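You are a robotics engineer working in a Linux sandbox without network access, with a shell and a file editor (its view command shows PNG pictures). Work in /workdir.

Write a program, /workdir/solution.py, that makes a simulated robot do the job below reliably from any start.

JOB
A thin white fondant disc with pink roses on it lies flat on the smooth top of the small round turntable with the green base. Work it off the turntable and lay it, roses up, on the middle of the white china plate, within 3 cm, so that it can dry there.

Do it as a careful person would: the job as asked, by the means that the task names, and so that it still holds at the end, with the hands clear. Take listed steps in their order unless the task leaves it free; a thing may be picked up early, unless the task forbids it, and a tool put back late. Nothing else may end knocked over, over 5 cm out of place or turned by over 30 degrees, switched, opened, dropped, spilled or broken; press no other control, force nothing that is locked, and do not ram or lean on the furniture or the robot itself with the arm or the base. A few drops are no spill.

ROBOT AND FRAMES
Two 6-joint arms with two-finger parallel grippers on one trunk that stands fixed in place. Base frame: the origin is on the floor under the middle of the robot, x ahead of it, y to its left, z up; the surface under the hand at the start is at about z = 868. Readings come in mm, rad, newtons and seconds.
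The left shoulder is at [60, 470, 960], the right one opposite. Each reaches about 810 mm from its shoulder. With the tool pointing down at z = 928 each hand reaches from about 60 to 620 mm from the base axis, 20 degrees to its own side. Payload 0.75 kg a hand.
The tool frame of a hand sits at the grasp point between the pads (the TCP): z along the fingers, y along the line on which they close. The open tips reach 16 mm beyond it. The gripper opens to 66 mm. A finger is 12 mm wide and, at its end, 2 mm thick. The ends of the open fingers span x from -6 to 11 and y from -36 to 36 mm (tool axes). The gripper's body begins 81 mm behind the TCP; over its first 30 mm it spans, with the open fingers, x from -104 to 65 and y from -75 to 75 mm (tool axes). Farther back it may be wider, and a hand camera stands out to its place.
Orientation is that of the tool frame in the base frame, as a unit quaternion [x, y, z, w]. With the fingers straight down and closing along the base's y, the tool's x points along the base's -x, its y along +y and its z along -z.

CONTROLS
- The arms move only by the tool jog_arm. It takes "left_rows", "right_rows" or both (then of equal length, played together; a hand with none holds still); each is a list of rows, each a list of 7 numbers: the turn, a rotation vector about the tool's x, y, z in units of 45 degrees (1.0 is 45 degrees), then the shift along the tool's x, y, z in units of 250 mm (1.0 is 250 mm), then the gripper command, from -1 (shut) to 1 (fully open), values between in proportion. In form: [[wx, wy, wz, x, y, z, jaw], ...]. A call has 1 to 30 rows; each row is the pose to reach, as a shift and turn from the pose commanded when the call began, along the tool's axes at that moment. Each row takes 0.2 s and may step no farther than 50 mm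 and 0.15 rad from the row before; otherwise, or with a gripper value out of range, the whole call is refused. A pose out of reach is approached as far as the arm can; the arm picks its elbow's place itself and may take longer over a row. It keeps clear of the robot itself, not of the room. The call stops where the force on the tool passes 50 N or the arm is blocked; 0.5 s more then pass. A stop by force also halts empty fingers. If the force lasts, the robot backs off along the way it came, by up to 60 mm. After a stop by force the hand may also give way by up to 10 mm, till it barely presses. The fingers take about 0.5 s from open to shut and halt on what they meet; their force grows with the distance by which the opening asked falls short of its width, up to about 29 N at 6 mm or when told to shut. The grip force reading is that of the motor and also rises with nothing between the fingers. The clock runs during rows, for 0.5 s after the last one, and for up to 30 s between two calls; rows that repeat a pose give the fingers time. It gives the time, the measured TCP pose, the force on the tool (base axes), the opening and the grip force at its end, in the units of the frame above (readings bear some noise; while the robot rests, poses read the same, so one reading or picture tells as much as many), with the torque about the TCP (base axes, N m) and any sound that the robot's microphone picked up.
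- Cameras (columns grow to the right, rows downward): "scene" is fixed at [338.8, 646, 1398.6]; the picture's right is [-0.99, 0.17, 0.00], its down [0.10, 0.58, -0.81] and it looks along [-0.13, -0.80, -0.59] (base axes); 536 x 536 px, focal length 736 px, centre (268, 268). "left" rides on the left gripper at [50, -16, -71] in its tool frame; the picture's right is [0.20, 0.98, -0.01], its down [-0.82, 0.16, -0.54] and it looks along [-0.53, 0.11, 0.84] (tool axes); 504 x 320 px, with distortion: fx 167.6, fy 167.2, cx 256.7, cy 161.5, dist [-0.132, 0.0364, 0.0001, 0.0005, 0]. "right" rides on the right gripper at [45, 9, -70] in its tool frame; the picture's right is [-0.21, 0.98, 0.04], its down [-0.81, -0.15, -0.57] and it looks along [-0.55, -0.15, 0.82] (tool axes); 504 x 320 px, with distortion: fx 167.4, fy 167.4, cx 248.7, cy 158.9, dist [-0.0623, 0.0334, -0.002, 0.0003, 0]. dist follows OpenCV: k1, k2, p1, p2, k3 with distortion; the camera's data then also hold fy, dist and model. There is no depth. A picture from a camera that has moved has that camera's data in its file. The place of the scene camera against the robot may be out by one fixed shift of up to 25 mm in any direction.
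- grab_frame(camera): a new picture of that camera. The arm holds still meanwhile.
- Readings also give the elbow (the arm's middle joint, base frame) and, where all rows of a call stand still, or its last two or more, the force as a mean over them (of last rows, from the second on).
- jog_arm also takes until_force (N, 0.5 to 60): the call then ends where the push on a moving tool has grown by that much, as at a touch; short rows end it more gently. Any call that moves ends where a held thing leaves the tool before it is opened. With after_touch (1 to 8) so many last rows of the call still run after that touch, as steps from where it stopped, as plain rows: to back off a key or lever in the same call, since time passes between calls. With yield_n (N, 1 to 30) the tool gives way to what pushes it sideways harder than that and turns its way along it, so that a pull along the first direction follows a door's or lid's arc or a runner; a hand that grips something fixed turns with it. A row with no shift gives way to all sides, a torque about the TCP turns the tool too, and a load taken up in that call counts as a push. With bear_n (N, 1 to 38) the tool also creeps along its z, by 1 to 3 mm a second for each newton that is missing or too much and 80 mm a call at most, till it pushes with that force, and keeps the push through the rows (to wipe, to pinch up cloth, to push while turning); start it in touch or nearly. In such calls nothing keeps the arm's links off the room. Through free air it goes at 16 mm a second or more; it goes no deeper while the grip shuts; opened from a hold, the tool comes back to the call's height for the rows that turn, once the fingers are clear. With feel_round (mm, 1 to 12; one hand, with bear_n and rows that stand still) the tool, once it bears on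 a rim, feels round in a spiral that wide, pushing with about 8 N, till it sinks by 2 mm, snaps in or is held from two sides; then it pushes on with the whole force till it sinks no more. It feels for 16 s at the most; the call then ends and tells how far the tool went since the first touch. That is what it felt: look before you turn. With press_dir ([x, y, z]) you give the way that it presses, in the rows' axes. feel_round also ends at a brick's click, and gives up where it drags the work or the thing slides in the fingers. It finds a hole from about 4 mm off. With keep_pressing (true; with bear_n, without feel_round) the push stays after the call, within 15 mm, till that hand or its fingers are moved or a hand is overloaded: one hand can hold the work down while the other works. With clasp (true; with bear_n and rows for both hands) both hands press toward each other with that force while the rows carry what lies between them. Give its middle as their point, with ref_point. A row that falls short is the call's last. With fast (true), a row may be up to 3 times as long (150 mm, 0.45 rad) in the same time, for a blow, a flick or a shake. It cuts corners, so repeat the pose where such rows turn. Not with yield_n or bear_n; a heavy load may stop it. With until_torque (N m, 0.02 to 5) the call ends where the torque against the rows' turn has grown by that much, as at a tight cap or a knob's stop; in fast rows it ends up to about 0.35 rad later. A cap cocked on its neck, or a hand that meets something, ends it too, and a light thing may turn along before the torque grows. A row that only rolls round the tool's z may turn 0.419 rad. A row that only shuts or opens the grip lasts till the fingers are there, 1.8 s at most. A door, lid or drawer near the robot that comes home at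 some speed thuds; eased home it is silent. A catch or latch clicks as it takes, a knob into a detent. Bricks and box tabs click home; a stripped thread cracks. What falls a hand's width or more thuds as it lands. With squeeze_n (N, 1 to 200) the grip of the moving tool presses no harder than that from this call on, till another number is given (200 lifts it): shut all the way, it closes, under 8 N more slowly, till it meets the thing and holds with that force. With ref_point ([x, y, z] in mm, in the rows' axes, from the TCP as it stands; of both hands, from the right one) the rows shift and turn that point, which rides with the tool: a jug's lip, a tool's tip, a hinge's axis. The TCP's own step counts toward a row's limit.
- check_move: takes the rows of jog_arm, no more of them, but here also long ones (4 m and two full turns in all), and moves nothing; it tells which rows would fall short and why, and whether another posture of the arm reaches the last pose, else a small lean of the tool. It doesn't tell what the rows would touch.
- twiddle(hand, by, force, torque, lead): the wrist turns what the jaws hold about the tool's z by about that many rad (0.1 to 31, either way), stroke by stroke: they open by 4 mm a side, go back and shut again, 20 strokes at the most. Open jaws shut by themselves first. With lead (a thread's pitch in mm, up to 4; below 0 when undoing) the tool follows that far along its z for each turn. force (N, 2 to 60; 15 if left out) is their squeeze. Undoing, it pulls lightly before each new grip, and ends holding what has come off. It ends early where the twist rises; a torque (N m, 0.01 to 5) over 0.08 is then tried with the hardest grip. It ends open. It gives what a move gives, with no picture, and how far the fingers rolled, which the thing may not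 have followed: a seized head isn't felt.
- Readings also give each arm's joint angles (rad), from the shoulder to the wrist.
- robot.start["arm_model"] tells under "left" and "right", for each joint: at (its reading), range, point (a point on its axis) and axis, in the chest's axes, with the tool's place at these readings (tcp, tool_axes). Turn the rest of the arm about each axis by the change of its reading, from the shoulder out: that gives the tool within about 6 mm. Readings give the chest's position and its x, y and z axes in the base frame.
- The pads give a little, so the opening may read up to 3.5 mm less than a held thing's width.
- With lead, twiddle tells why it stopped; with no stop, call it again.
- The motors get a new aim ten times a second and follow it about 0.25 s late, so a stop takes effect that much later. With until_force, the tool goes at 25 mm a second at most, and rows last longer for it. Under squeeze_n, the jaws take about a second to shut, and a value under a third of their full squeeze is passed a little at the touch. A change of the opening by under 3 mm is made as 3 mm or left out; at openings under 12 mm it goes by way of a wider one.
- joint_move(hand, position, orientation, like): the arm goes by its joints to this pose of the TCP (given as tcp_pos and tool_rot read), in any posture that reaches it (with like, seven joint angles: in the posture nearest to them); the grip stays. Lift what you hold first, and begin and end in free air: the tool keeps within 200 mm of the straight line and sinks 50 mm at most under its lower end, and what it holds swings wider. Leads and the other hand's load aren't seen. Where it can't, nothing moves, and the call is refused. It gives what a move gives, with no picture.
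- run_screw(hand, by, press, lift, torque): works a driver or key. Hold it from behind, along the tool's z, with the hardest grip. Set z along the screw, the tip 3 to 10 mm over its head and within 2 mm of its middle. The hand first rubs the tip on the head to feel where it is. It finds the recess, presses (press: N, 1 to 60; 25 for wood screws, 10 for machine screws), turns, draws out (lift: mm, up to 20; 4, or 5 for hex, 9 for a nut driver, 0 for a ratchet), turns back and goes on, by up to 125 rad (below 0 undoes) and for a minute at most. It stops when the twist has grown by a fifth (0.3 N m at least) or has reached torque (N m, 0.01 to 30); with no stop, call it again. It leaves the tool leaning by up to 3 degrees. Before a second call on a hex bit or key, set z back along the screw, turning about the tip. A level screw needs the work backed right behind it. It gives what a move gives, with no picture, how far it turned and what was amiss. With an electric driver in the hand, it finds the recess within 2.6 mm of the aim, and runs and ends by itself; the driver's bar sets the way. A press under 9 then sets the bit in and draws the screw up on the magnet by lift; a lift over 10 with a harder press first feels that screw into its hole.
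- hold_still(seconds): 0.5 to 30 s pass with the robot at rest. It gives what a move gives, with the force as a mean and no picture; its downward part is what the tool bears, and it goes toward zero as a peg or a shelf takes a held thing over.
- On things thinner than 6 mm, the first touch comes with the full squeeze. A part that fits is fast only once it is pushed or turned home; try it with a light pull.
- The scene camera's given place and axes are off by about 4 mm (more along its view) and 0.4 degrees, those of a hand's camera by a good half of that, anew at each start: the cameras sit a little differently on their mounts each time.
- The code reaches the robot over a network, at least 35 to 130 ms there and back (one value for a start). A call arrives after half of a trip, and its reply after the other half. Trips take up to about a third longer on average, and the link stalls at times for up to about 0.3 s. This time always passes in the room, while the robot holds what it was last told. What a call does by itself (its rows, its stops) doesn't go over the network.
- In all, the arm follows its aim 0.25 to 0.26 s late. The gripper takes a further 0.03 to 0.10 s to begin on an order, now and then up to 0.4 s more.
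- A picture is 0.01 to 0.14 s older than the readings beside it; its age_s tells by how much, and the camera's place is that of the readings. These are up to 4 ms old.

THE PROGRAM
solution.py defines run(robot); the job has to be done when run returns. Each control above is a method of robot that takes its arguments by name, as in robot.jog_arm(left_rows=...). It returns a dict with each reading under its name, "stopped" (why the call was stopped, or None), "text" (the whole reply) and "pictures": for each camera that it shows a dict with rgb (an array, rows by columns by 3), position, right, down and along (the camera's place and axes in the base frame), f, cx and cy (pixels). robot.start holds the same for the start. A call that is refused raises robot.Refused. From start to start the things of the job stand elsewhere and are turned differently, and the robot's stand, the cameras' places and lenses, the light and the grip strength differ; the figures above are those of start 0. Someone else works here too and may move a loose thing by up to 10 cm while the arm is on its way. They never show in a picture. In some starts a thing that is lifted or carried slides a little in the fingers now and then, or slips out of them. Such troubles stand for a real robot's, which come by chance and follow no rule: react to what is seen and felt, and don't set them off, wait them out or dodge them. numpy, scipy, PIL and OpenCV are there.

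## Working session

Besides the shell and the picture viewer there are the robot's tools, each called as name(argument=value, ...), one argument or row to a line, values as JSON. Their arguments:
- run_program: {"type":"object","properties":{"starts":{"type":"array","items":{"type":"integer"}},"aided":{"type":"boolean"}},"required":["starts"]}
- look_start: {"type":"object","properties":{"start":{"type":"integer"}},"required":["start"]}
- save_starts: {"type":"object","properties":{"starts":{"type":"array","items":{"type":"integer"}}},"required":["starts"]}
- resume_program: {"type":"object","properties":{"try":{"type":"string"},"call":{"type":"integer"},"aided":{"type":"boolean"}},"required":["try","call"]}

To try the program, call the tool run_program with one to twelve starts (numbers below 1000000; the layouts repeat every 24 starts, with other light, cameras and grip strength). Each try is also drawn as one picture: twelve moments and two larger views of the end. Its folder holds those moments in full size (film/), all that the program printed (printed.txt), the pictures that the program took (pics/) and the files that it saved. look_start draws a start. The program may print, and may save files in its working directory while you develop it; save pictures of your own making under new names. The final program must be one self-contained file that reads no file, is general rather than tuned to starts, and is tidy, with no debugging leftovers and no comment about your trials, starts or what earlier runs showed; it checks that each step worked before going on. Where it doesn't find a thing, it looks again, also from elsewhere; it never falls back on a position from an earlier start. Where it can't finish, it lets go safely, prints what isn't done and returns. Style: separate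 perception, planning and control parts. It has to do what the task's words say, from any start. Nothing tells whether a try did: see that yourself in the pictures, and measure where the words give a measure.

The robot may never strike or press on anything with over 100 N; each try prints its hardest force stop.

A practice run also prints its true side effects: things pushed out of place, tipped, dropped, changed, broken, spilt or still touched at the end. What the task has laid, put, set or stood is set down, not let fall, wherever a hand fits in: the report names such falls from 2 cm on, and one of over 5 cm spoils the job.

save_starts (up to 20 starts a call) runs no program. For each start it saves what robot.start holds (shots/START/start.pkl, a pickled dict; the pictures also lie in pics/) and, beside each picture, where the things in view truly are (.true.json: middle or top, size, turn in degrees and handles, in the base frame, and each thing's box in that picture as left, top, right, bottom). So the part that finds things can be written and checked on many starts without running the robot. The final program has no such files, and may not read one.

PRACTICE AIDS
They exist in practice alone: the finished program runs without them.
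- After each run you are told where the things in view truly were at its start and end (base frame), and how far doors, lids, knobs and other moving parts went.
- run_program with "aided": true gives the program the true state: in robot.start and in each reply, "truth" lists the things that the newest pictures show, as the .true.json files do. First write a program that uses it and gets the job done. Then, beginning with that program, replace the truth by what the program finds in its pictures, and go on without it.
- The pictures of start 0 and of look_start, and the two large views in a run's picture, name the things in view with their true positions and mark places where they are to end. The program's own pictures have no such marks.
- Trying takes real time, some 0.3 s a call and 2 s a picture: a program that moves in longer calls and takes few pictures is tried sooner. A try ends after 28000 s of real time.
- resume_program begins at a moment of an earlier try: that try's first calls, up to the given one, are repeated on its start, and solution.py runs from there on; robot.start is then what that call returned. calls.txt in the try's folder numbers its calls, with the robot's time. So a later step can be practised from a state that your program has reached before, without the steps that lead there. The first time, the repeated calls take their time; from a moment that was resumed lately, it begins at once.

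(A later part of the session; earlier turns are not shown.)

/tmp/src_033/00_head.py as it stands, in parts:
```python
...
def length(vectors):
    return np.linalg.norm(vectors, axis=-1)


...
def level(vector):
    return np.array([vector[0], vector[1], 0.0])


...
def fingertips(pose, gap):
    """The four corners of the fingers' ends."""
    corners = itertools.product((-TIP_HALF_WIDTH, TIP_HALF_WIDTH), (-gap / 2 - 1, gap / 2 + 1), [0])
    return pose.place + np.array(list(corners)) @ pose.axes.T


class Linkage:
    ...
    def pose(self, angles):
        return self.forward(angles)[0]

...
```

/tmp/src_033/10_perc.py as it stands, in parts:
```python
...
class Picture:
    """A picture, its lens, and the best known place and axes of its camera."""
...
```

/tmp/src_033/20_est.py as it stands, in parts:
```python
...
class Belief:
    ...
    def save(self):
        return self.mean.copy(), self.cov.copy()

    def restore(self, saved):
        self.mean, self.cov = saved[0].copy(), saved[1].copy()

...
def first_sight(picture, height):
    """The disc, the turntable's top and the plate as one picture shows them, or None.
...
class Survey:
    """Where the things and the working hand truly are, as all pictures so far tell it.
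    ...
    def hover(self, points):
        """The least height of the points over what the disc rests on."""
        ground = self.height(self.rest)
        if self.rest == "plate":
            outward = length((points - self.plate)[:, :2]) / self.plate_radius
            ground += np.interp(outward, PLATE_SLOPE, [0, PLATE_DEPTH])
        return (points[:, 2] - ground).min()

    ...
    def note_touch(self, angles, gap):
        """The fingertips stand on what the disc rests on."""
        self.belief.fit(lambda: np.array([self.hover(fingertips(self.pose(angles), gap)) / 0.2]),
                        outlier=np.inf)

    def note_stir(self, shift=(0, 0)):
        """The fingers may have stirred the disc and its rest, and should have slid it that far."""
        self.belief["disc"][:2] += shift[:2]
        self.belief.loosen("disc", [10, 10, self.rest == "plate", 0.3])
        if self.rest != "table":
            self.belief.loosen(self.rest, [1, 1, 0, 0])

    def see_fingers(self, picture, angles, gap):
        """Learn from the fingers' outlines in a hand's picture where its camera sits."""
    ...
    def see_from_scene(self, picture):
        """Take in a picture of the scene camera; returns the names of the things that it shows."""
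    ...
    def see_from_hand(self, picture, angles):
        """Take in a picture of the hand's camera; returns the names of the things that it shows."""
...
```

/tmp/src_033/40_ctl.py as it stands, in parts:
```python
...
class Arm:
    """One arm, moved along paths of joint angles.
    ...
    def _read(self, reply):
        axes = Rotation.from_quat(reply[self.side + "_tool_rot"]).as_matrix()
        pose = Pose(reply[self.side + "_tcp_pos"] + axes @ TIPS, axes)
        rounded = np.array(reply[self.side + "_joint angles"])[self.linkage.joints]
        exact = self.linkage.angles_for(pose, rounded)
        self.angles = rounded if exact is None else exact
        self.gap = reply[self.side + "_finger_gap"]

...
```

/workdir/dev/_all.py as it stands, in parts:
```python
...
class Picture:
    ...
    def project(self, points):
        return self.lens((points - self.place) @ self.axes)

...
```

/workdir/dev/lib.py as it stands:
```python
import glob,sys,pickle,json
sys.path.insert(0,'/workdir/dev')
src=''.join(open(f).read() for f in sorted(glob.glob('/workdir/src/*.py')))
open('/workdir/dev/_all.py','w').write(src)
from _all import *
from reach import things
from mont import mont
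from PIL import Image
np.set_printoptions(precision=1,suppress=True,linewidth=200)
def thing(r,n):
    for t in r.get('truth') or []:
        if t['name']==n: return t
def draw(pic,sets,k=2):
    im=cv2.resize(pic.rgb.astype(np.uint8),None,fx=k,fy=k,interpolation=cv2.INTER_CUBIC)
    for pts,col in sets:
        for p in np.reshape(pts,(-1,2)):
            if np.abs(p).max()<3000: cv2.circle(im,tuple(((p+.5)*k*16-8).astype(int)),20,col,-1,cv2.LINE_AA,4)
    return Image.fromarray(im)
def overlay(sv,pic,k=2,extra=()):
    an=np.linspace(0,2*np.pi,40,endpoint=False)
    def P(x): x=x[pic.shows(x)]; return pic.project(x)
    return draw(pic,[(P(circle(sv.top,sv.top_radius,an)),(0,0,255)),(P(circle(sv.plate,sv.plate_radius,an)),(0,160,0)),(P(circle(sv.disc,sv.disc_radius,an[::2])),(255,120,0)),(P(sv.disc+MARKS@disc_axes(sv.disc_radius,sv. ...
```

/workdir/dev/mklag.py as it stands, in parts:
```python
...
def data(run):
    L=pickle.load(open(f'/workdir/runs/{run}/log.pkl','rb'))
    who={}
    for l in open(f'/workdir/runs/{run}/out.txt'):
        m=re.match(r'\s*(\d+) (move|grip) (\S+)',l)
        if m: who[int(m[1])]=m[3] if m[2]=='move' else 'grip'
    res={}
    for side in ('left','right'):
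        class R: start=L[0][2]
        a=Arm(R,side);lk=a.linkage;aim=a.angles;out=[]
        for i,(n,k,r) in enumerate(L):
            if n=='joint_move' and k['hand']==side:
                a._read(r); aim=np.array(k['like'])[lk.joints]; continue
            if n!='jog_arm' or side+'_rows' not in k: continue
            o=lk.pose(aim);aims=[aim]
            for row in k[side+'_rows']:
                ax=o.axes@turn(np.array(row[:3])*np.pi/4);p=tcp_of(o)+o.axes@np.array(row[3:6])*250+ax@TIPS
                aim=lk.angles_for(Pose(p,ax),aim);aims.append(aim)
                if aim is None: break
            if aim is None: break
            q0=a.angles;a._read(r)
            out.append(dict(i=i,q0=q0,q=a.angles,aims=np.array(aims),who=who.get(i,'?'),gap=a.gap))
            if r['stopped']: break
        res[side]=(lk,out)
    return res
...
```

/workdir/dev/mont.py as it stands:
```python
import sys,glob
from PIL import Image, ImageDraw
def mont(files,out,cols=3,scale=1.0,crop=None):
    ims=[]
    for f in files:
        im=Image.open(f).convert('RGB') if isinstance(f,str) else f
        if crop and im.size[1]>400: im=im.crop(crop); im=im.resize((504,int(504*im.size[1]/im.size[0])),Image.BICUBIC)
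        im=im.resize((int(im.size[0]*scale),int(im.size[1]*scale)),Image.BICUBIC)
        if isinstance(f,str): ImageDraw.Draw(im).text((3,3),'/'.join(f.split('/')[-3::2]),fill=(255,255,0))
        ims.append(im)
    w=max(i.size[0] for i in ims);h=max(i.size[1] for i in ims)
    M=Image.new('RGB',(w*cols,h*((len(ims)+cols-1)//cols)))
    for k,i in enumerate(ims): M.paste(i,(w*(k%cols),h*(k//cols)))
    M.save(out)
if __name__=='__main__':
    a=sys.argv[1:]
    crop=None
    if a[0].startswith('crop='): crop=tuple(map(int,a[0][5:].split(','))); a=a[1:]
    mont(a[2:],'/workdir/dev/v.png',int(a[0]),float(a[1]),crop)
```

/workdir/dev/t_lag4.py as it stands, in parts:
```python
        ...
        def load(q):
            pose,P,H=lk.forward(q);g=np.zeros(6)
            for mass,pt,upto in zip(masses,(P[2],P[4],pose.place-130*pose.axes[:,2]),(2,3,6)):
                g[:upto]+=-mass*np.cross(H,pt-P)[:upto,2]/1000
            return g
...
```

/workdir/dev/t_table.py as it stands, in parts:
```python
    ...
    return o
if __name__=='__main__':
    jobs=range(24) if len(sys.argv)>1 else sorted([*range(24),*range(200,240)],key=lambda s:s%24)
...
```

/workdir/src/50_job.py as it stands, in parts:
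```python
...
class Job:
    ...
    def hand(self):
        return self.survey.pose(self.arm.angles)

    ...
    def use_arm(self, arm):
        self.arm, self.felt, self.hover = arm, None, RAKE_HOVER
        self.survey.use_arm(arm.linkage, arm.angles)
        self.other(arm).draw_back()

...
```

```bash
cd /workdir; for s in 5250 5375 5200; do echo == $s; grep 'TRACE\|plan_laying\|^END' runs/034_start$s/out.txt | cut -c1-200; done; echo; grep -v 'plan_raking' runs/034_start5250/out.txt | sed 's/|.*TRUE/TRUE/' | cut -c1-170 | sed -n '6,92p'
```

```text
== 5250
    plan_laying {} (1.63, (44, 45, -1, 1))
TRACE move disc [ 3. -3. 84.] tilt 37 lowtip [-8.9 -9.1 96.7] head 44
    plan_laying {} (2.29, (44, 45, -1, 1))
TRACE move disc [ 7.  6. 34.] tilt 37 lowtip [ -9.2 -10.3  49.7] head 44
TRACE move disc [ 8.  8. 18.] tilt 34 lowtip [ -9.6 -10.6  34. ] head 44
TRACE grip disc [3. 4. 6.] tilt 13 lowtip [-20.7 -19.7  12.9] head 44
TRACE move disc [ 1.  3. -2.] tilt 0 lowtip [-25.  -24.2   6.7] head 44
TRACE move disc [ 1.  3. -2.] tilt 0 lowtip [-24.7 -23.2   8.4] head 44
TRACE move disc [ 1.  3. -2.] tilt 0 lowtip [-28.6 -22.4   7.4] head 44
TRACE move disc [ 1.  3. -2.] tilt 0 lowtip [-38.4 -34.    8.1] head 44
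TRACE move disc [ 1.  3. -2.] tilt 0 lowtip [-46.3 -43.3  76.3] head 44
END top [ 428.4 -136.3 1041.8] R85.0 plate [ 472.6  122.6 1010.4] R102.7 disc [ 473.4  125.  1000.3] r34.6 mount [-4.2  2.   2.9] calls 217
== 5375
    plan_laying {} (0.2, (8, 52, -1, 1))
TRACE move disc [  6. -30.  88.] tilt 38 lowtip [-14.8  -1.8  84.3] head 8
    plan_laying {} (0.19, (8, 52, -1, 1))
TRACE move disc [  4. -29.  55.] tilt 38 lowtip [-15.9  -1.   51.3] head 8
TRACE move disc [  3. -31.  37.] tilt 38 lowtip [-16.6  -2.1  33.5] head 8
TRACE grip disc [  0. -31.  17.] tilt 33 lowtip [-29.9  -3.8  16.5] head 8
TRACE move disc [  1. -32.  -2.] tilt 0 lowtip [-34.7  -5.4   7.6] head 8
TRACE move disc [  1. -32.  -2.] tilt 0 lowtip [-35.4  -4.    7.6] head 8
TRACE move disc [  1. -32.  -2.] tilt 0 lowtip [-35.9  -3.9   8.6] head 9
TRACE move disc [  1. -32.  -2.] tilt 0 lowtip [-50.3  -7.6  10.9] head 9
TRACE move disc [  1. -32.  -2.] tilt 0 lowtip [-62.6  -8.1  76.5] head 8
END top [ 555.4 -273.9  938.3] R86.4 plate [502.4  52.4 902.9] R103.7 disc [503.1  52.4 891.7] r35.7 mount [ 0.4  4.  -5.5] calls 223
== 5200
    plan_laying {} (0.05, (9, 52, -1, 1))
TRACE move disc [ 0.  0. 81.] tilt 38 lowtip [-13.9  -1.2  92.3] head 8
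    plan_laying {} (0.05, (9, 52, -1, 1))
TRACE move disc [ 4.  1. 38.] tilt 38 lowtip [-12.1  -1.8  50.3] head 9
TRACE move disc [ 5.  1. 23.] tilt 38 lowtip [-11.7  -2.1  34.9] head 8
TRACE grip disc [ 0.  0. 10.] tilt 22 lowtip [-25.   -4.3  17.1] head 8
TRACE move disc [-1.  1.  5.] tilt 12 lowtip [-30.8  -3.4   8.4] head 8
TRACE move disc [ 4.  1. -2.] tilt 0 lowtip [-32.   -4.1   9. ] head 9
TRACE move disc [ 4.  1. -2.] tilt 0 lowtip [-33.4  -3.8   9.1] head 9
TRACE move disc [ 4.  1. -2.] tilt 0 lowtip [-48.6  -6.5   9.4] head 9
TRACE move disc [ 4.  1. -2.] tilt 0 lowtip [-61.3  -7.1  74.1] head 9
END top [ 388.7 -220.7  952.7] R82.6 plate [405.1  43.5 923.4] R96.6 disc [408.7  43.8 912.4] r32.5 mount [ 1.4  4.7 -3.7] calls 139

 12 move reach/mv       [ -7.4 -18.2  58. ] err [-0.4 -0.4 -0.4] gap 66.0
 14 look r>/look_around dpt top d [-16.8 -18.1] oh-26.2 tip61.6 corr [-0.2  0.7  5.1] TRUE d[-17. -19.   9.] tilt 0 top[434.0, -149.0] spin -0.0
    plan_grasp {'raked': False} (3.41, (28, 34, 1, 1))
 15 grip 31.841895352573516 -> 32.0 0.1
 16 move feel_ground/mv [25.8 -4.2 25. ] err [1.1 0.4 2.2] gap 32.0
 18 look ke/feel_ground dpt top d [-16.9 -18.2] oh-26.2 tip27.2 corr [-0.6 -2.1  1.1] TRUE d[-17. -19.   9.] tilt 0 top[434.0, -149.0] spin -0.0
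 19 move feel_ground/mv [25.7 -4.3  9. ] err [-0.5 -0.8 -1.4] gap 32.0
 21 look ke/feel_ground dpt top d [-16.8 -18.3] oh-26.3 tip7.3 corr [ 0.5 -0.1  0.6] TRUE d[-17. -19.   9.] tilt 0 top[434.0, -149.0] spin -0.0
 24 look ke/feel_ground dt  top d [-16.7 -18.5] oh-26.2 tip6.9 corr [-0.2 -0.2 -0.1] TRUE d[-17. -19.   9.] tilt 0 top[434.0, -149.0] spin 0.4
 25 move shift/mv       [28.9 -4.1 21.4] err [ 0.3 -0.1  0.3] gap 32.0
 26 move rake/mv        [28.1 -2.1 23. ] err [-0.1 -0.9 -0.9] gap 32.0
 28 look rake/watch     dpt top d [-15.5 -17.3] oh-24.4 tip19.8 corr [-0.3 -0.3 -1.2] TRUE d[-17. -19.   9.] tilt 0 top[434.0, -149.0] spin 1.0
 29 move rake/mv        [28.  -2.5 10. ] err [ 0.5 -2.1 -2.1] gap 32.0
 31 look rake/watch     dpt top d [-15.4 -17.4] oh-24.4 tip7.9 corr [-0. -0.  1.] TRUE d[-17. -19.   9.] tilt 0 top[434.0, -149.0] spin 1.0
 32 move rake/mv        [28.  -2.6  2.5] err [ 0.5 -1.3 -0.9] gap 32.0
 34 look rake/watch     dpt top d [-15.1 -17.6] oh-24.4 tip1.2 corr [-0.1 -0.   0.6] TRUE d[-16. -19.   9.] tilt 0 top[434.0, -149.0] spin 1.9
 35 move stroke/mv      [17.8 -6.   2.5] err [ 1.4  1.  -0.1] gap 32.0
 37 look stroke/watch   dt  top d [-13.5 -22.1] oh-21.7 tip1.3 corr [ 1.8  0.2 -0. ] TRUE d[-14. -25.   9.] tilt 0 top[433.0, -149.0] spin 17.4
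 38 move stroke/mv      [  8.3 -11.9   2.7] err [-0.8  0.3 -0.5] gap 32.0
 40 look stroke/watch   dpt top d [-18.  -45.8] oh1.5 tip0.8 corr [ 2.1  1.5 -0.3] TRUE d[-20. -51.   9.] tilt 0 top[433.0, -150.0] spin 62.1
Setback: the disc is not where it was expected
 41 move shift/mv       [  3.5 -12.1  31.1] err [-0.1  0.8 -1.7] gap 32.0
 42 move shift/mv       [  3.5 -11.3  65. ] err [0.  0.3 0.5] gap 32.0
 44 look find_disc      dpt top d [-17.8 -46.2] oh1.6 tip59.4 corr [ 0.2  0.1 -5.1] TRUE d[-20. -51.   9.] tilt 0 top[433.0, -150.0] spin 62.2
 45 move reach/mv       [-19.1 -46.2 106.9] err [ 0.6  2.6 -1.9] gap 32.0
 47 look r>/look_around dpt top d [-18.1 -46.5] oh1.7 tip100.3 corr [ 0.6  2.7 -3.6] TRUE d[-20. -51.   9.] tilt 0 top[433.0, -150.0] spin 62.2
 48 move reach/mv       [ -9.  -46.5  58. ] err [ 0.7  1.2 -1.8] gap 32.0
 50 look r>/look_around dpt top d [-18.3 -46.8] oh1.8 tip58.9 corr [-0.7  0.   3.8] TRUE d[-20. -51.   9.] tilt 0 top[433.0, -150.0] spin 62.2
    plan_grasp {'raked': False} (2.72, (14, 27, -1, 1))
 51 grip 30.124419895530213 -> 29.1 0.1
 53 move rake/mv        [-34.4 -88.   23. ] err [-1.3 -1.1 -0.8] gap 29.1
 55 look rake/watch     dt  top d [-17.9 -46.8] oh1.6 tip24.6 corr [0.3 6.7 3.6] TRUE d[-20. -51.   9.] tilt 0 top[433.0, -150.0] spin 62.2
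 56 move rake/mv        [-34. -88.  10.] err [-0.5 -0.   0.6] gap 29.1
 58 look rake/watch     dt  top d [-18.1 -47.2] oh2.0 tip10.3 corr [-0.1 -0.1  0.8] TRUE d[-20. -51.   9.] tilt 0 top[433.0, -150.0] spin 62.2
 59 move rake/mv        [-34.2 -88.4   2.5] err [-0.3 -0.7 -1.1] gap 29.1
 61 look rake/watch     dt  top d [-18.1 -47.4] oh2.2 tip1.1 corr [-0.2 -0.3  0.7] TRUE d[-20. -51.   9.] tilt 0 top[433.0, -150.0] spin 62.2
 62 move stroke/mv      [-30.5 -78.2   2.5] err [ 1.  -1.5  1.9] gap 29.1
 64 look stroke/watch   dt  top d [-17.  -45.7] oh0.2 tip3.6 corr [-0.2 -0.6  0.1] TRUE d[-19. -49.   9.] tilt 0 top[433.0, -150.0] spin 62.2
 65 move stroke/mv      [-25.8 -66.1   1.2] err [ 0.7 -0.6  0.7] gap 29.1
 67 look stroke/watch   dt  top d [-10.4 -35. ] oh-12.1 tip1.2 corr [-0.5 -0.8  0.3] TRUE d[-11. -37.   9.] tilt 0 top[433.0, -150.0] spin 61.9
 68 move stroke/mv      [-20.9 -54.7   1.8] err [ 0.4 -1.7  0.1] gap 29.1
 70 look stroke/watch   dt  top d [ -6.  -24.5] oh-23.5 tip1.3 corr [-0.9 -0.9  0.5] TRUE d[ -6. -27.   9.] tilt 0 top[433.0, -149.0] spin 61.6
 71 move stroke/mv      [-16.5 -44.2   2.2] err [ 1.4 -1.3  0. ] gap 29.1
 73 look stroke/watch   dt  top d [  0.1 -13.3] oh-35.4 tip1.4 corr [-0.3 -0.6  0.1] TRUE d[  0. -15.   9.] tilt 0 top[433.0, -149.0] spin 64.1
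 74 move stroke/mv      [-11.2 -37.7   2.4] err [ 0.  -0.5  0.1] gap 29.1
 76 look stroke/watch   dt  top d [ 3.9 -6.1] oh-41.4 tip1.6 corr [-0.2 -0.6  0.2] TRUE d[ 5. -7.  9.] tilt 0 top[433.0, -149.0] spin 69.4
 77 move stroke/mv      [ -8.2 -34.6   2.3] err [-0.4 -0.4  0. ] gap 29.1
 79 look stroke/watch   dt  top d [ 6.3 -2.1] oh-42.1 tip1.1 corr [-0.4 -0.2 -0.3] TRUE d[ 7. -3.  9.] tilt 0 top[433.0, -149.0] spin 75.2
 80 move shift/mv       [-11.2 -40.8   6.1] err [0.7 0.9 1.8] gap 29.1
 81 move shift/mv       [-10.5 -39.9  62.9] err [ 1.7  0.6 -0.5] gap 29.1
 82 grip 30.102251361039578 -> 29.1 0.0
 84 move rake/mv        [49.6  6.5 23.6] err [-0.8 -0.3 -1. ] gap 29.1
 86 look rake/watch     dpt top d [ 6.  -2.1] oh-42.3 tip18.9 corr [-2.3 -6.1 -2. ] TRUE d[ 7. -3.  9.] tilt 0 top[433.0, -149.0] spin 75.2
 87 move rake/mv        [49.3  6.6 10.6] err [-2.9  0.5 -3.2] gap 29.1
 89 look rake/watch     dpt top d [ 5.8 -2.1] oh-42.5 tip7.4 corr [-0.2 -0.6  1.6] TRUE d[ 7. -3.  9.] tilt 0 top[433.0, -149.0] spin 75.2
 90 move rake/mv        [49.1  6.6  3.1] err [ 0.8 -0.3 -0.2] gap 29.1
 92 look rake/watch     dpt top d [ 5.6 -2.1] oh-42.8 tip1.3 corr [-0.5 -0.  -0. ] TRUE d[ 7. -3.  9.] tilt 0 top[433.0, -149.0] spin 74.9
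 93 move stroke/mv      [38.1  4.3  3.1] err [ 1.1  0.6 -0. ] gap 29.1
 95 look stroke/watch   dpt top d [ 3.2 -2.4] oh-44.7 tip1.5 corr [2.1 0.  0.1] TRUE d[ 5. -2.  9.] tilt 0 top[431.0, -150.0] spin 76.3
 96 move stroke/mv      [25.   1.6  3.1] err [1.1 1.3 0.1] gap 29.1
 98 look stroke/watch   dpt top d [-9.7 -2.9] oh-38.7 tip1.5 corr [ 2.3  0.6 -0.1] TRUE d[-9. -3.  9.] tilt 0 top[430.0, -150.0] spin 86.2
 99 move stroke/mv      [12.5 -0.9  3.1] err [ 1.5 -1.9  0.3] gap 29.1
101 look stroke/watch   dpt top d [-22.9  -3.9] oh-25.5 tip1.5 corr [ 1.8  0.6 -0.3] TRUE d[-23.  -4.   9.] tilt 0 top[429.0, -151.0] spin 84.1
Setback: the disc has strayed from the fingertips
102 move shift/mv       [ 5.7 -4.1 31.3] err [-1.2 -1.  -3.9] gap 29.1
103 move shift/mv       [ 4.4 -5.2 65. ] err [-2.5 -0.5 -0.7] gap 29.1
105 look find_disc      dpt top d [-24.2  -5.6] oh-24.1 tip58.2 corr [ 1.5  1.3 -4.5] TRUE d[-26.  -7.   9.] tilt 0 top[429.0, -151.0] spin 86.5
106 move reach/mv       [-25.4  -5.6 107.2] err [-1.  -1.5 -1.5] gap 29.1
108 look r>/look_around dpt top d [-24.3  -6. ] oh-24.1 tip101.6 corr [ 1.5 -0.2 -3.1] TRUE d[-26.  -7.   9.] tilt 0 top[429.0, -151.0] spin 86.5
109 move reach/mv       [-15.1  -6.   58.3] err [ 0.1 -0.9  2.4] gap 29.1
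111 look r>/look_around dpt top d [-24.6  -6.1] oh-24.0 tip62.9 corr [-0.3  0.5  3.2] TRUE d[-26.  -7.   9.] tilt 0 top[429.0, -151.0] spin 86.5
    plan_grasp {'raked': False} (1.71, (14, 27, -1, 1))
112 grip 30.465644049819872 -> 29.1 0.1
113 move rake/mv        [18.6  4.7 23. ] err [ 0.2  0.  -2.5] gap 29.1
115 look rake/watch     dpt top d [-24.8  -5.8] oh-24.0 tip23.3 corr [-1.5 -0.2  3.9] TRUE d[-26.  -7.   9.] tilt 0 top[429.0, -151.0] spin 86.5
116 move rake/mv        [18.4  5.  10. ] err [-1.1  0.6 -1.9] gap 29.1
118 look rake/watch     dpt top d [-24.7  -5.8] oh-24.1 tip7.4 corr [-0.  -0.1  0.2] TRUE d[-26.  -7.   9.] tilt 0 top[429.0, -151.0] spin 86.5
119 move rake/mv        [18.5  5.   2.5] err [-0.7  0.4  0.4] gap 29.1
121 look rake/watch     dpt top d [-24.8  -6.2] oh-23.8 tip2.7 corr [-0.4 -0.4  0.8] TRUE d[-26.  -7.   9.] tilt 0 top[429.0, -151.0] spin 86.5
122 move stroke/mv      [7.7 2.  2.5] err [0.9 0.4 0.2] gap 29.1
124 look stroke/watch   dpt top d [-30.    0.5] oh-19.4 tip1.3 corr [ 0.6 -0.4 -0.3] TRUE d[-31.   1.   9.] tilt 0 top[429.0, -151.0] spin 67.1
Setback: the disc has strayed from the fingertips
125 move shift/mv       [ 3.3  0.4 31.8] err [-0.2 -0.3 -1.7] gap 29.1
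126 move shift/mv       [ 3.1  0.1 65. ] err [-0.7 -0.3 -2.7] gap 29.1
128 look find_disc      dpt top d [-30.5   0.5] oh-19.1 tip57.9 corr [ 0.4  1.  -3.4] TRUE d[-32.   0.   9.] tilt 0 top[429.0, -151.0] spin 67.1
129 move reach/mv       [-31.7   0.5 107.3] err [ 0.1  0.3 -1.4] gap 29.1
131 look r>/look_around dpt top d [-30.6   0.3] oh-19.1 tip102.0 corr [ 1.4 -0.3 -2.9] TRUE d[-32.   0.   9.] tilt 0 top[429.0, -151.0] spin 67.1
```

```bash
cd /workdir; grep -v 'plan_' runs/034_start5375/out.txt | sed 's/|.*TRUE/TRUE/' | cut -c1-170 | awk '/take/||/lay/||/grip/' | head -30; echo; grep -v 'plan_' runs/034_start5375/out.txt | sed 's/|.*TRUE/TRUE/' | cut -c1-150 | grep look | head -18; cat dev/replay.py; python3 - <<'E'
import pickle
for s in (5250,5375):
    L=pickle.load(open(f'runs/034_start{s}/log.pkl','rb'))
    for t in L[0][2]['truth']:
        if t['name'] in('pink rose topper','turntable plate','side plate'): print(s,{k:t[k] for k in t if k in('name','size','centre')})
E
```

```text
 14 grip 31.127473047232666 -> 31.1 0.0
 52 grip 31.854313475412365 -> 31.1 0.0
 90 look take/watch     dt  top d [-68.2   8. ] oh18.5 tip56.5 corr [-0.5  0.6 -0.9] TRUE d[-69.   7.   8.] tilt 0 top[548.0, -265.0] spin 1.5
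 92 grip 34.0 -> 34.0 0.1
 94 look take/watch     dt  top d [-68.3   8. ] oh18.6 tip74.7 corr [-4.1  2.7 -1.1] TRUE d[-69.   7.   8.] tilt 0 top[548.0, -265.0] spin 1.5
 95 move take/mv        [-108.4   12.7   44.3] err [-0.6 -0.2 -1. ] gap 34.0
 97 look take           dt  top d [-68.2   7.7] oh18.5 tip27.8 corr [ 0.2 -1.1 -0.6] TRUE d[-69.   7.   8.] tilt 0 top[548.0, -265.0] spin 1.5
 98 move take/mv        [-108.3   12.4    5.3] err [-1.1  0.6 -0.4] gap 34.0
100 look take           dt  top d [-68.2   7.6] oh18.5 tip-9.8 corr [-0.9 -1.   0.2] TRUE d[-69.   7.   8.] tilt 0 top[548.0, -265.0] spin 1.5
101 move take/mv        [-82.5   9.3  -0.7] err [ 1.1 -1.1 -0.5] gap 34.0
103 look take           dt  top d [-68.2   7.6] oh18.4 tip-15.9 corr [-0.2  0.5  0.3] TRUE d[-69.   7.   8.] tilt 0 top[548.0, -265.0] spin 1.5
104 move take/mv        [-78.6   8.9  35.7] err [ 0.8  0.9 -2.9] gap 34.0
105 grip 0 -> 3.2 6.7
106 move take/mv        [-78.6   8.9  53.7] err [ 0.4  0.8 -1.3] gap 3.2
108 look lay            t   top d [-68.3   7.7] oh18.5 tip50.6 corr [0.3 1.2 0.4] TRUE d[-61.   6.  48.] tilt 33 top[548.0, -265.0] spin 1.5
109 move lay/mv         [-57.6 299.7  56.8] err [-1.3  0.2 -1.4] gap 3.2
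113 look lay                top d [-68.4   7.8] oh18.7 tip53.3 corr [-0.   0.1  0. ] TRUE d[-48. 300.  49.] tilt 38 top[548.0, -265.0] spin 1.5
114 move lay/mv         [-57.9 299.7  23.8] err [-2.4  1.  -1.4] gap 3.2
118 look lay                top d [-68.6   7.8] oh18.8 tip20.3 corr [-0.1 -0.  -0. ] TRUE d[-50. 301.  16.] tilt 38 top[548.0, -265.0] spin 1.5
119 move lay/mv         [-57.9 299.6   7.8] err [-3.1 -0.1 -3.2] gap 3.2
123 look lay                top d [-68.5   7.8] oh18.8 tip2.5 corr [ 0. -0.  0.] TRUE d[-51. 299.  -2.] tilt 38 top[548.0, -265.0] spin 1.5
124 grip 46.0 -> 46.0 0.2
TRACE grip disc [  0. -31.  17.] tilt 33 lowtip [-29.9  -3.8  16.5] head 8
127 move lay/mv         [-61.1 299.   -7.8] err [-1.  -0.4 -0.7] gap 46.0
130 move lay/mv         [-64.  284.  -10.9] err [-0.5  0.5 -0.9] gap 46.0
133 move lay/mv         [-76.  274.1 -20. ] err [1.5 0.6 0.7] gap 46.0
136 move lay/mv         [-89.8 272.1 -18. ] err [ 0.9 -1.1  1. ] gap 46.0
139 move lay/mv         [-102.7  270.2   47. ] err [1.4 0.2 1.5] gap 46.0
155 grip 56.7453713762411 -> 57.0 0.1
197 grip 57.06254812346994 -> 57.0 0.1

  4 look find_disc      p   top d [ -4.4 -20.6] oh-24.6 tip156.7 corr [-3.5  9.9  3.9] TRUE d[ -5. -23.   8.] tilt 0 top[548.0, -265.0] spin 0.0
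  7 look r>/look_around dt  top d [ -5.  -20.6] oh-26.9 tip181.8 corr [ 28.3 -65.8  29. ] TRUE d[ -5. -23.   8.] tilt 0 top[548.0, -265.0] spin 0.0
 10 look r>/look_around dt  top d [ -4.9 -21.1] oh-27.0 tip104.0 corr [-5.4 -7.4 -0.8] TRUE d[ -5. -23.   8.] tilt 0 top[548.0, -265.0] spin 0.0
 13 look r>/look_around dt  top d [ -5.  -21.4] oh-27.3 tip60.5 corr [-1.9 -0.7  3.9] TRUE d[ -5. -23.   8.] tilt 0 top[548.0, -265.0] spin 0.0
 18 look ke/feel_ground dt  top d [ -5.  -20.9] oh-27.8 tip26.3 corr [-1.  -1.7  1.7] TRUE d[ -5. -23.   8.] tilt 0 top[548.0, -265.0] spin 0.0
 21 look ke/feel_ground dt  top d [ -5.  -20.5] oh-28.2 tip11.0 corr [-0.3  0.2  0.7] TRUE d[ -5. -23.   8.] tilt 0 top[548.0, -265.0] spin 0.0
 24 look ke/feel_ground dt  top d [ -5.1 -19.8] oh-28.7 tip-0.7 corr [-0.2  0.4  0.4] TRUE d[ -5. -23.   8.] tilt 0 top[548.0, -265.0] spin 0.0
 27 look ke/feel_ground dt  top d [ -4.7 -19.8] oh-28.9 tip-1.7 corr [-0.3  0.3  0.6] TRUE d[ -5. -23.   8.] tilt 0 top[548.0, -265.0] spin 1.3
 30 look ke/feel_ground dt  top d [ -4.5 -19.5] oh-29.1 tip-1.7 corr [-0.1  0.5  0.1] TRUE d[ -5. -23.   8.] tilt 0 top[548.0, -265.0] spin 2.1
 34 look rake/watch     dt  top d [ -4.4 -19.9] oh-29.6 tip20.8 corr [ 0.6  0.1 -0.3] TRUE d[ -5. -23.   8.] tilt 0 top[548.0, -265.0] spin 2.0
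 37 look rake/watch     dt  top d [ -4.3 -19.6] oh-29.8 tip14.8 corr [-0.1  0.1  0.3] TRUE d[ -5. -23.   8.] tilt 0 top[548.0, -265.0] spin 2.0
 40 look rake/watch     dt  top d [ -4.4 -19.5] oh-29.9 tip1.5 corr [-0.2 -0.2 -0.1] TRUE d[ -5. -23.   8.] tilt 0 top[548.0, -265.0] spin 2.0
 43 look stroke/watch   dt  top d [ -4.8 -14.8] oh-34.4 tip1.7 corr [-0.4  0.1 -0.3] TRUE d[ -5. -19.   8.] tilt 0 top[548.0, -265.0] spin 2.0
 46 look stroke/watch   dt  top d [-1.6 -1.5] oh-47.8 tip0.3 corr [-0.2 -0.6 -0.6] TRUE d[-2. -4.  8.] tilt 0 top[548.0, -265.0] spin 2.0
 49 look stroke/watch   dt  top d [-0.8  3.2] oh-46.7 tip2.5 corr [-0.4 -0.1 -0.5] TRUE d[-1.  0.  8.] tilt 0 top[548.0, -265.0] spin 2.0
 56 look rake/watch     dt  top d [-1.5  2. ] oh-47.5 tip20.1 corr [-1.1  1.9 -0.3] TRUE d[-1.  0.  8.] tilt 0 top[548.0, -265.0] spin 2.0
 59 look rake/watch     dt  top d [-1.6  2. ] oh-47.5 tip9.7 corr [-0.1  0.1  0.5] TRUE d[-1.  0.  8.] tilt 0 top[548.0, -265.0] spin 2.0
 62 look rake/watch     dt  top d [-1.8  2.1] oh-47.4 tip3.7 corr [-0.2 -0.2  0.2] TRUE d[-1.  0.  8.] tilt 0 top[548.0, -265.0] spin 2.0
# replay the survey over a logged run: replay.py run [first last]
from lib import *
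import _all
INFO=[]
_m=_all.measure_marks
def mm(*a):
    r=_m(*a);INFO.append('m%d'%len(r.numbers) if r.noise<1 else 'mc');return r
_all.measure_marks=mm
_f=Survey._fit
def ff(s,*a):
    r=_f(s,*a);INFO.append('('+' '.join(str(len(x.angles)) for x in r)+')');return r
Survey._fit=ff
L=pickle.load(open(f'/workdir/runs/{sys.argv[1]}/log.pkl','rb'));a,b=(map(int,sys.argv[2:4]) if len(sys.argv)>2 else (0,999))
class R: pass
r=R();r.start=L[0][2];side=[k['camera'] for n,k,_ in L if n=='grab_frame' and k['camera']!='scene'][0]
arm=Arm(r,side);pic=Picture(r.start['pictures']['scene']);sv=Survey(first_sight(pic,arm.linkage.hand.place[2]-130));sv.use_arm(arm.linkage,arm.angles);sv.see_from_scene(pic)
print(sv.see_from_hand(Picture(r.start['pictures'][side]),arm.angles),*INFO)
T={};ims=[];nf=0
for i,(n,k,x) in enumerate(L[:b+1]):
    for t in x.get('truth') or []: T[t['name']]=t
    INFO.clear()
    if n!='grab_frame':
        arm._read(x);sv.held=arm.gap<10;continue
    p=Picture(x['pictures'][k['camera']])
    if k['camera']=='scene': ok=sv.see_from_scene(p)
    else:
        if nf<4: sv.see_fingers(p,arm.angles,arm.gap);nf+=1
        ok=sv.see_from_hand(p,arm.angles)
    if i>=a:
        d=T.get('pink rose topper');t=T.get('turntable plate')
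        print(i,k['camera'][0],''.join(sorted(s[0] for s in ok)),sv.rest,'d',(sv.disc-sv.top)[:2],d and t and np.array(d['centre'][:2])-t['centre'][:2],'e',d and sv.disc-d['centre']-2.2*UP,'yaw%.0f'%np.degrees(sv.belief['disc'][3]),'tip%.1f'%(fingertips(sv.pose(arm.angles),arm.gap)[:,2].min()-sv.top[2]),*INFO)
        ims.append(overlay(sv,p,1))
if len(ims)<=12: mont(ims,'/workdir/dev/v.png',3)
5250 {'name': 'pink rose topper', 'centre': [417.0, -168.0, 1033.0], 'size': [73.0, 72.0, 5.0]}
5250 {'name': 'side plate', 'centre': [475.0, 121.0, 985.0], 'size': [215.0, 212.0, 23.0]}
5250 {'name': 'turntable plate', 'centre': [434.0, -149.0, 1024.0]}
5375 {'name': 'pink rose topper', 'centre': [543.0, -288.0, 942.0], 'size': [71.0, 70.0, 5.0]}
5375 {'name': 'side plate', 'centre': [494.0, 65.0, 895.0], 'size': [211.0, 207.0, 20.0]}
5375 {'name': 'turntable plate', 'centre': [548.0, -265.0, 934.0]}
```

```bash
cd /workdir/dev; cat lib.py; cat > rp2.py <<'E'
# faithful replay of the survey over a logged run (uses out.txt to place finger looks, stirs and touches)
from lib import *
import re, _all
def replay(run, verbose=False, upto=999):
    L = pickle.load(open(f'/workdir/runs/{run}/log.pkl', 'rb'))
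    who = {}; moves = {}
    for l in open(f'/workdir/runs/{run}/out.txt'):
        m = re.match(r'\s*(\d+) (look|move) (\S+)', l)
        if m: (who if m.group(2) == 'look' else moves)[int(m.group(1))] = m.group(3)
    class R: pass
    r = R(); r.start = L[0][2]
    side = [k['camera'] for n, k, _ in L if n == 'grab_frame' and k['camera'] != 'scene'][0]
    arms = [Arm(r, s) for s in ('left', 'right')]; arm = arms[side == 'right']
    pic = Picture(L[1][2]['pictures']['scene']); fs = first_sight(pic, min(a.linkage.hand.place[2] for a in arms) - 130)
    if not fs: return None
    sv = Survey(fs); sv.see_from_scene(pic); sv.use_arm(arm.linkage, arm.angles)
    out = dict(lay=[], touch=None); looks = sorted(who); felt = False; washeld = False
    sd = lambda n: np.sqrt(np.diag(sv.belief.cov)[sv.belief.slices[n]])
    for i, (n, k, x) in enumerate(L[:upto + 1]):
        if i < 2: continue
        if n != 'grab_frame':
            before = sv.pose(arm.angles).place
            arm._read(x); sv.held = 0.5 < arm.gap < 9; washeld |= sv.held; step = level(sv.pose(arm.angles).place - before); continue
        p = Picture(x['pictures'][k['camera']])
        if k['camera'] == 'scene':
            w = who.get(i + 1, '')
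            if 'stroke' in w: sv.note_stir(step * (0.2 if 'stroke' not in who.get(i - 2, '') else 1))
            elif 'rake/watch' in w or ('feel' in w and (i - 1) not in moves): sv.note_stir()
            ss = sv.see_from_scene(p); sup = dict(sv.support); continue
        if k['camera'] != side: break
        w = who.get(i, '')
        if 'look_around' in w: sv.see_fingers(p, arm.angles, arm.gap)
        h0 = sv.pose(arm.angles).place - sv.plate
        ok = sv.see_from_hand(p, arm.angles)
        tip = sv.hover(fingertips(sv.pose(arm.angles), arm.gap))
        def show(tag):
            if verbose: print(i, tag[-11:].ljust(11), ''.join(sorted(s[0] for s in ok)).ljust(3), list(sup.values()), list(sv.support.values()), 'tip%.1f' % tip, 'r%.1f+-%.1f' % (sv.disc_radius, sd('disc_radius')[0]), 'mount', sv.belief['mount'], sd('mount'), 'pl-top', sv.plate - sv.top, 'R%.0f' % sv.plate_radius)
        show(w)
        nxt = who.get(next((j for j in looks if j > i), 0), '')
        if 'feel' in w and 'rake/watch' in nxt:
            r0 = sv.disc_radius; sv.note_touch(arm.angles, arm.gap); saved = sv.belief.save(); r1 = sv.disc_radius
            for _ in range(3): sv.see_from_hand(Picture(x['pictures'][side]), arm.angles)
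            after = sv.hover(fingertips(sv.pose(arm.angles), arm.gap)); sv.belief.restore(saved)
            out['touch'] = out['touch'] or (tip, after, r0, r1); tip = after; show('TOUCHED')
        if sv.held: out['lay'].append((sv.support['plate'], round(float(length(sv.pose(arm.angles).place - sv.plate - h0))))); out['rel'] = sv.plate - sv.top
        elif washeld: out['seat'] = sv.disc - sv.plate; break
    out['r'] = sv.disc_radius
    return out
if __name__ == '__main__':
    replay(sys.argv[1], True, *map(int, sys.argv[2:]))
E
export OMP_NUM_THREADS=1; python3 rp2.py 034_start5250 40; python3 rp2.py 034_start5375 | awk 'NR<=11 || NR>=30'; nproc
```

```text
import glob,sys,pickle,json
sys.path.insert(0,'/workdir/dev')
src=''.join(open(f).read() for f in sorted(glob.glob('/workdir/src/*.py')))
open('/workdir/dev/_all.py','w').write(src)
from _all import *
from reach import things
from mont import mont
from PIL import Image
np.set_printoptions(precision=1,suppress=True,linewidth=200)
def thing(r,n):
    for t in r.get('truth') or []:
        if t['name']==n: return t
def draw(pic,sets,k=2):
    im=cv2.resize(pic.rgb.astype(np.uint8),None,fx=k,fy=k,interpolation=cv2.INTER_CUBIC)
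    for pts,col in sets:
        for p in np.reshape(pts,(-1,2)):
            if np.abs(p).max()<3000: cv2.circle(im,tuple(((p+.5)*k*16-8).astype(int)),20,col,-1,cv2.LINE_AA,4)
    return Image.fromarray(im)
def overlay(sv,pic,k=2,extra=()):
    an=np.linspace(0,2*np.pi,40,endpoint=False)
    def P(x): x=x[pic.shows(x)]; return pic.project(x)
    return draw(pic,[(P(circle(sv.top,sv.top_radius,an)),(0,0,255)),(P(circle(sv.plate,sv.plate_radius,an)),(0,160,0)),(P(circle(sv.disc,sv.disc_radius,an[::2])),(255,120,0)),(P(sv.disc+MARKS@disc_axes(sv.disc_radius,sv.belief["disc"][3])),(0,255,255))]+[(P(np.reshape(e,(-1,3))),(255,0,0)) for e in extra],k)
4 find_disc       [39, 72] [0, 0] tip45.1 r33.3+-1.4 mount [0. 0. 0.] [2.4 2.4 2.4] pl-top [ 38.2 244.4 -29. ] R97
8 look_around dpt [39, 72] [116, 58] tip178.4 r34.8+-0.7 mount [-6.2  2.9  8.4] [0.2 0.1 0.5] pl-top [ 39.7 256.4 -31.4] R102
11 look_around dpt [39, 72] [129, 25] tip112.2 r35.2+-0.6 mount [-6.1  2.9  7.8] [0.2 0.1 0.4] pl-top [ 40.2 259.7 -31.7] R103
14 look_around dpt [34, 72] [125, 8] tip61.6 r35.4+-0.5 mount [-6.   2.8  7.6] [0.2 0.1 0.4] pl-top [ 40.5 261.7 -31.8] R104
18 feel_ground dpt [25, 72] [75, 9] tip27.2 r35.3+-0.5 mount [-6.   2.8  7.6] [0.2 0.1 0.4] pl-top [ 40.5 261.8 -31.7] R104
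21 feel_ground dpt [23, 72] [43, 7] tip7.3 r35.4+-0.5 mount [-6.   2.8  7.6] [0.2 0.1 0.4] pl-top [ 40.7 262.4 -31.5] R104
24 feel_ground dt  [23, 72] [43, 0] tip6.9 r35.4+-0.5 mount [-6.   2.8  7.6] [0.2 0.1 0.4] pl-top [ 40.6 262.3 -31.3] R104
24 TOUCHED     dt  [23, 72] [43, 0] tip0.4 r32.7+-0.2 mount [-5.8  2.7  6.9] [0.2 0.1 0.4] pl-top [ 37.4 243.6 -29.2] R97
28 rake/watch  dpt [25, 72] [77, 10] tip19.8 r32.8+-0.2 mount [-5.8  2.7  6.8] [0.2 0.1 0.4] pl-top [ 37.3 243.8 -29.1] R97
31 rake/watch  dpt [24, 72] [50, 7] tip7.9 r32.8+-0.2 mount [-5.8  2.7  6.8] [0.2 0.1 0.4] pl-top [ 37.4 243.9 -29. ] R97
34 rake/watch  dpt [23, 72] [46, 7] tip1.2 r32.8+-0.2 mount [-5.8  2.7  6.8] [0.2 0.1 0.4] pl-top [ 37.4 244.  -28.9] R97
37 troke/watch dt  [25, 72] [49, 0] tip1.3 r32.8+-0.2 mount [-5.7  2.7  6.8] [0.2 0.1 0.4] pl-top [ 38.  244.1 -28.9] R97
40 troke/watch dpt [24, 72] [55, 7] tip0.8 r32.8+-0.2 mount [-5.7  2.7  6.7] [0.2 0.1 0.4] pl-top [ 38.6 244.9 -28.9] R97
4 find_disc   p   [22, 63] [0, 18] tip156.7 r32.6+-1.0 mount [ 0.1  0.2 -0.1] [2.4 2.4 2.4] pl-top [-46.9 294.  -28.8] R94
7 look_around dt  [26, 63] [81, 0] tip181.8 r34.0+-0.7 mount [-2.4  2.4 -0.9] [0.1 0.1 0.3] pl-top [-46.2 297.4 -23.1] R97
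10 look_around dt  [25, 34] [121, 0] tip104.0 r34.2+-0.6 mount [-2.3  2.4 -1. ] [0.1 0.1 0.2] pl-top [-45.5 296.2 -19.9] R97
13 look_around dt  [22, 33] [115, 0] tip60.5 r34.6+-0.5 mount [-2.3  2.3 -1.2] [0.1 0.1 0.2] pl-top [-45.8 298.3 -18.8] R98
18 feel_ground dt  [9, 45] [62, 0] tip26.3 r34.6+-0.5 mount [-2.3  2.3 -1.2] [0.1 0.1 0.2] pl-top [-46.1 299.1 -19.1] R98
21 feel_ground dt  [10, 43] [57, 0] tip11.0 r34.7+-0.5 mount [-2.3  2.3 -1.2] [0.1 0.1 0.2] pl-top [-46.1 298.9 -19. ] R98
24 feel_ground dt  [0, 47] [47, 0] tip-0.7 r34.7+-0.4 mount [-2.3  2.3 -1.2] [0.1 0.1 0.2] pl-top [-46.2 298.9 -19. ] R98
27 feel_ground dt  [7, 46] [47, 0] tip-1.7 r34.7+-0.4 mount [-2.3  2.3 -1.2] [0.1 0.1 0.2] pl-top [-46.4 298.6 -18.9] R98
30 feel_ground dt  [0, 45] [48, 0] tip-1.7 r34.7+-0.4 mount [-2.3  2.3 -1.2] [0.1 0.1 0.2] pl-top [-46.4 298.8 -18.9] R98
30 TOUCHED     dt  [0, 45] [48, 0] tip-0.0 r35.4+-0.2 mount [-2.3  2.3 -1.2] [0.1 0.1 0.2] pl-top [-46.8 302.6 -18.1] R100
34 rake/watch  dt  [9, 42] [62, 0] tip20.8 r35.4+-0.2 mount [-2.3  2.3 -1.2] [0.1 0.1 0.2] pl-top [-46.8 302.5 -18.1] R100
97 take        dt  [11, 61] [43, 0] tip27.9 r35.5+-0.2 mount [-2.3  2.3 -1.2] [0.1 0.1 0.2] pl-top [-45.8 301.4 -17.9] R100
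100 take        dt  [11, 63] [9, 0] tip-9.8 r35.5+-0.2 mount [-2.3  2.3 -1.2] [0.1 0.1 0.2] pl-top [-45.8 301.3 -17.9] R100
103 take        dt  [12, 63] [40, 0] tip-15.9 r35.5+-0.2 mount [-2.3  2.3 -1.2] [0.1 0.1 0.2] pl-top [-45.6 301.4 -18. ] R100
108 lay         t   [12, 62] [53, 0] tip50.6 r35.5+-0.2 mount [-2.3  2.3 -1.2] [0.1 0.1 0.2] pl-top [-45.6 301.4 -18. ] R100
111                 [20, 53] [0, 0] tip53.2 r35.5+-0.2 mount [-2.3  2.3 -1.2] [0.1 0.1 0.2] pl-top [-45.8 301.4 -18. ] R100
113 lay             [21, 52] [0, 0] tip53.2 r35.4+-0.2 mount [-2.3  2.3 -1.2] [0.1 0.1 0.2] pl-top [-45.9 301.4 -18. ] R100
116                 [21, 54] [0, 0] tip20.3 r35.4+-0.2 mount [-2.3  2.3 -1.2] [0.1 0.1 0.2] pl-top [-45.9 301.4 -18. ] R100
118 lay             [21, 52] [0, 0] tip20.3 r35.4+-0.2 mount [-2.3  2.3 -1.2] [0.1 0.1 0.2] pl-top [-45.9 301.2 -18. ] R100
121                 [20, 54] [0, 0] tip2.5 r35.4+-0.2 mount [-2.3  2.3 -1.2] [0.1 0.1 0.2] pl-top [-45.8 301.2 -17.9] R100
123 lay             [20, 57] [0, 0] tip2.5 r35.4+-0.2 mount [-2.3  2.3 -1.2] [0.1 0.1 0.2] pl-top [-45.7 301.  -17.9] R100
126                 [21, 54] [0, 0] tip-14.5 r35.4+-0.2 mount [-2.3  2.3 -1.2] [0.1 0.1 0.2] pl-top [-45.7 301.  -17.9] R100
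1
```

```bash
cd /workdir/dev; export OMP_NUM_THREADS=1; cat > t_fing2.py <<'E'
from lib import *
import _all
ims=[]
for run,calls in [a.split(':') for a in sys.argv[1:]]:
  L=pickle.load(open(f'/workdir/runs/{run}/log.pkl','rb'))
  for c in map(int,calls.split(',')):
    class R: pass
    r=R(); r.start=L[0][2]; side=L[c][1]['camera']; arm=Arm(r,side); arm._read([x for n,k,x in L[:c] if n!='grab_frame'][-1])
    sv=Survey(((np.array([400,0,900.]),0),(np.array([400,0,896.]),80),(np.array([400,250,867.]),100))); sv.use_arm(arm.linkage,arm.angles)
    p=Picture(L[c][2]['pictures'][side]); got=[]
    m0=measure_finger
    def mf(pic,e): r=m0(pic,e); got.append((pic.project(e),r[1])); return r
    _all.measure_finger=mf; sv.see_fingers(p,arm.angles,arm.gap); print(run,c,sv.belief['mount'],[len(g[1]) for g in got])
    p.rgb=255*(p.rgb/255)**0.7
    im=draw(p,[(g[0],(0,255,0)) for g in got]+[(g[1],(255,0,0)) for g in got],6)
    m=np.concatenate([g[0].reshape(-1,2) for g in got]).mean(0)*6
    ims.append(im.crop((m[0]-620,m[1]-200,m[0]+620,m[1]+200)))
W=Image.new('RGB',(1240,400*len(ims)))
for i,m in enumerate(ims): W.paste(m,(0,400*i))
W.save('v.png')
E
python3 t_fing2.py 034_start5250:8,14 034_start5375:13
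cat > t_all2.py <<'E'
from rp2 import *
for f in sorted(sum((glob.glob(f'/workdir/runs/{p}_start*/log.pkl') for p in sys.argv[1:]),[])):
    run=f.split('/')[-2]
    try: o=replay(run)
    except Exception as e: print(run,'ERR',repr(e)[:80]); continue
    if not o: print(run,None); continue
    print(run,'touch',o['touch'] and np.array(o['touch']),'r%.1f'%o['r'],'lay',o['lay'][:5],'rel',o.get('rel'),'seat',o.get('seat',np.zeros(2))[:2],flush=True)
E
ls ../runs/*/log.pkl | cut -d/ -f3 | cut -d_ -f1 | uniq -c | tr '\n' ' '
```

```text
034_start5250 8 [-6.2  2.9  8.4] [18, 10]
034_start5250 14 [-1.7  0.9 -2.6] [18, 18]
034_start5375 13 [-2.4  2.1 -2.4] [18, 13]
      1 003       6 004       2 005       2 007       1 008       1 009       6 010       8 011       8 012       8 013       8 014       5 015       4 016      12 017       5 020       4 021      12 022       6 023      12 024      12 025       6 026       1 030       5 031       6 032       3 034 
```

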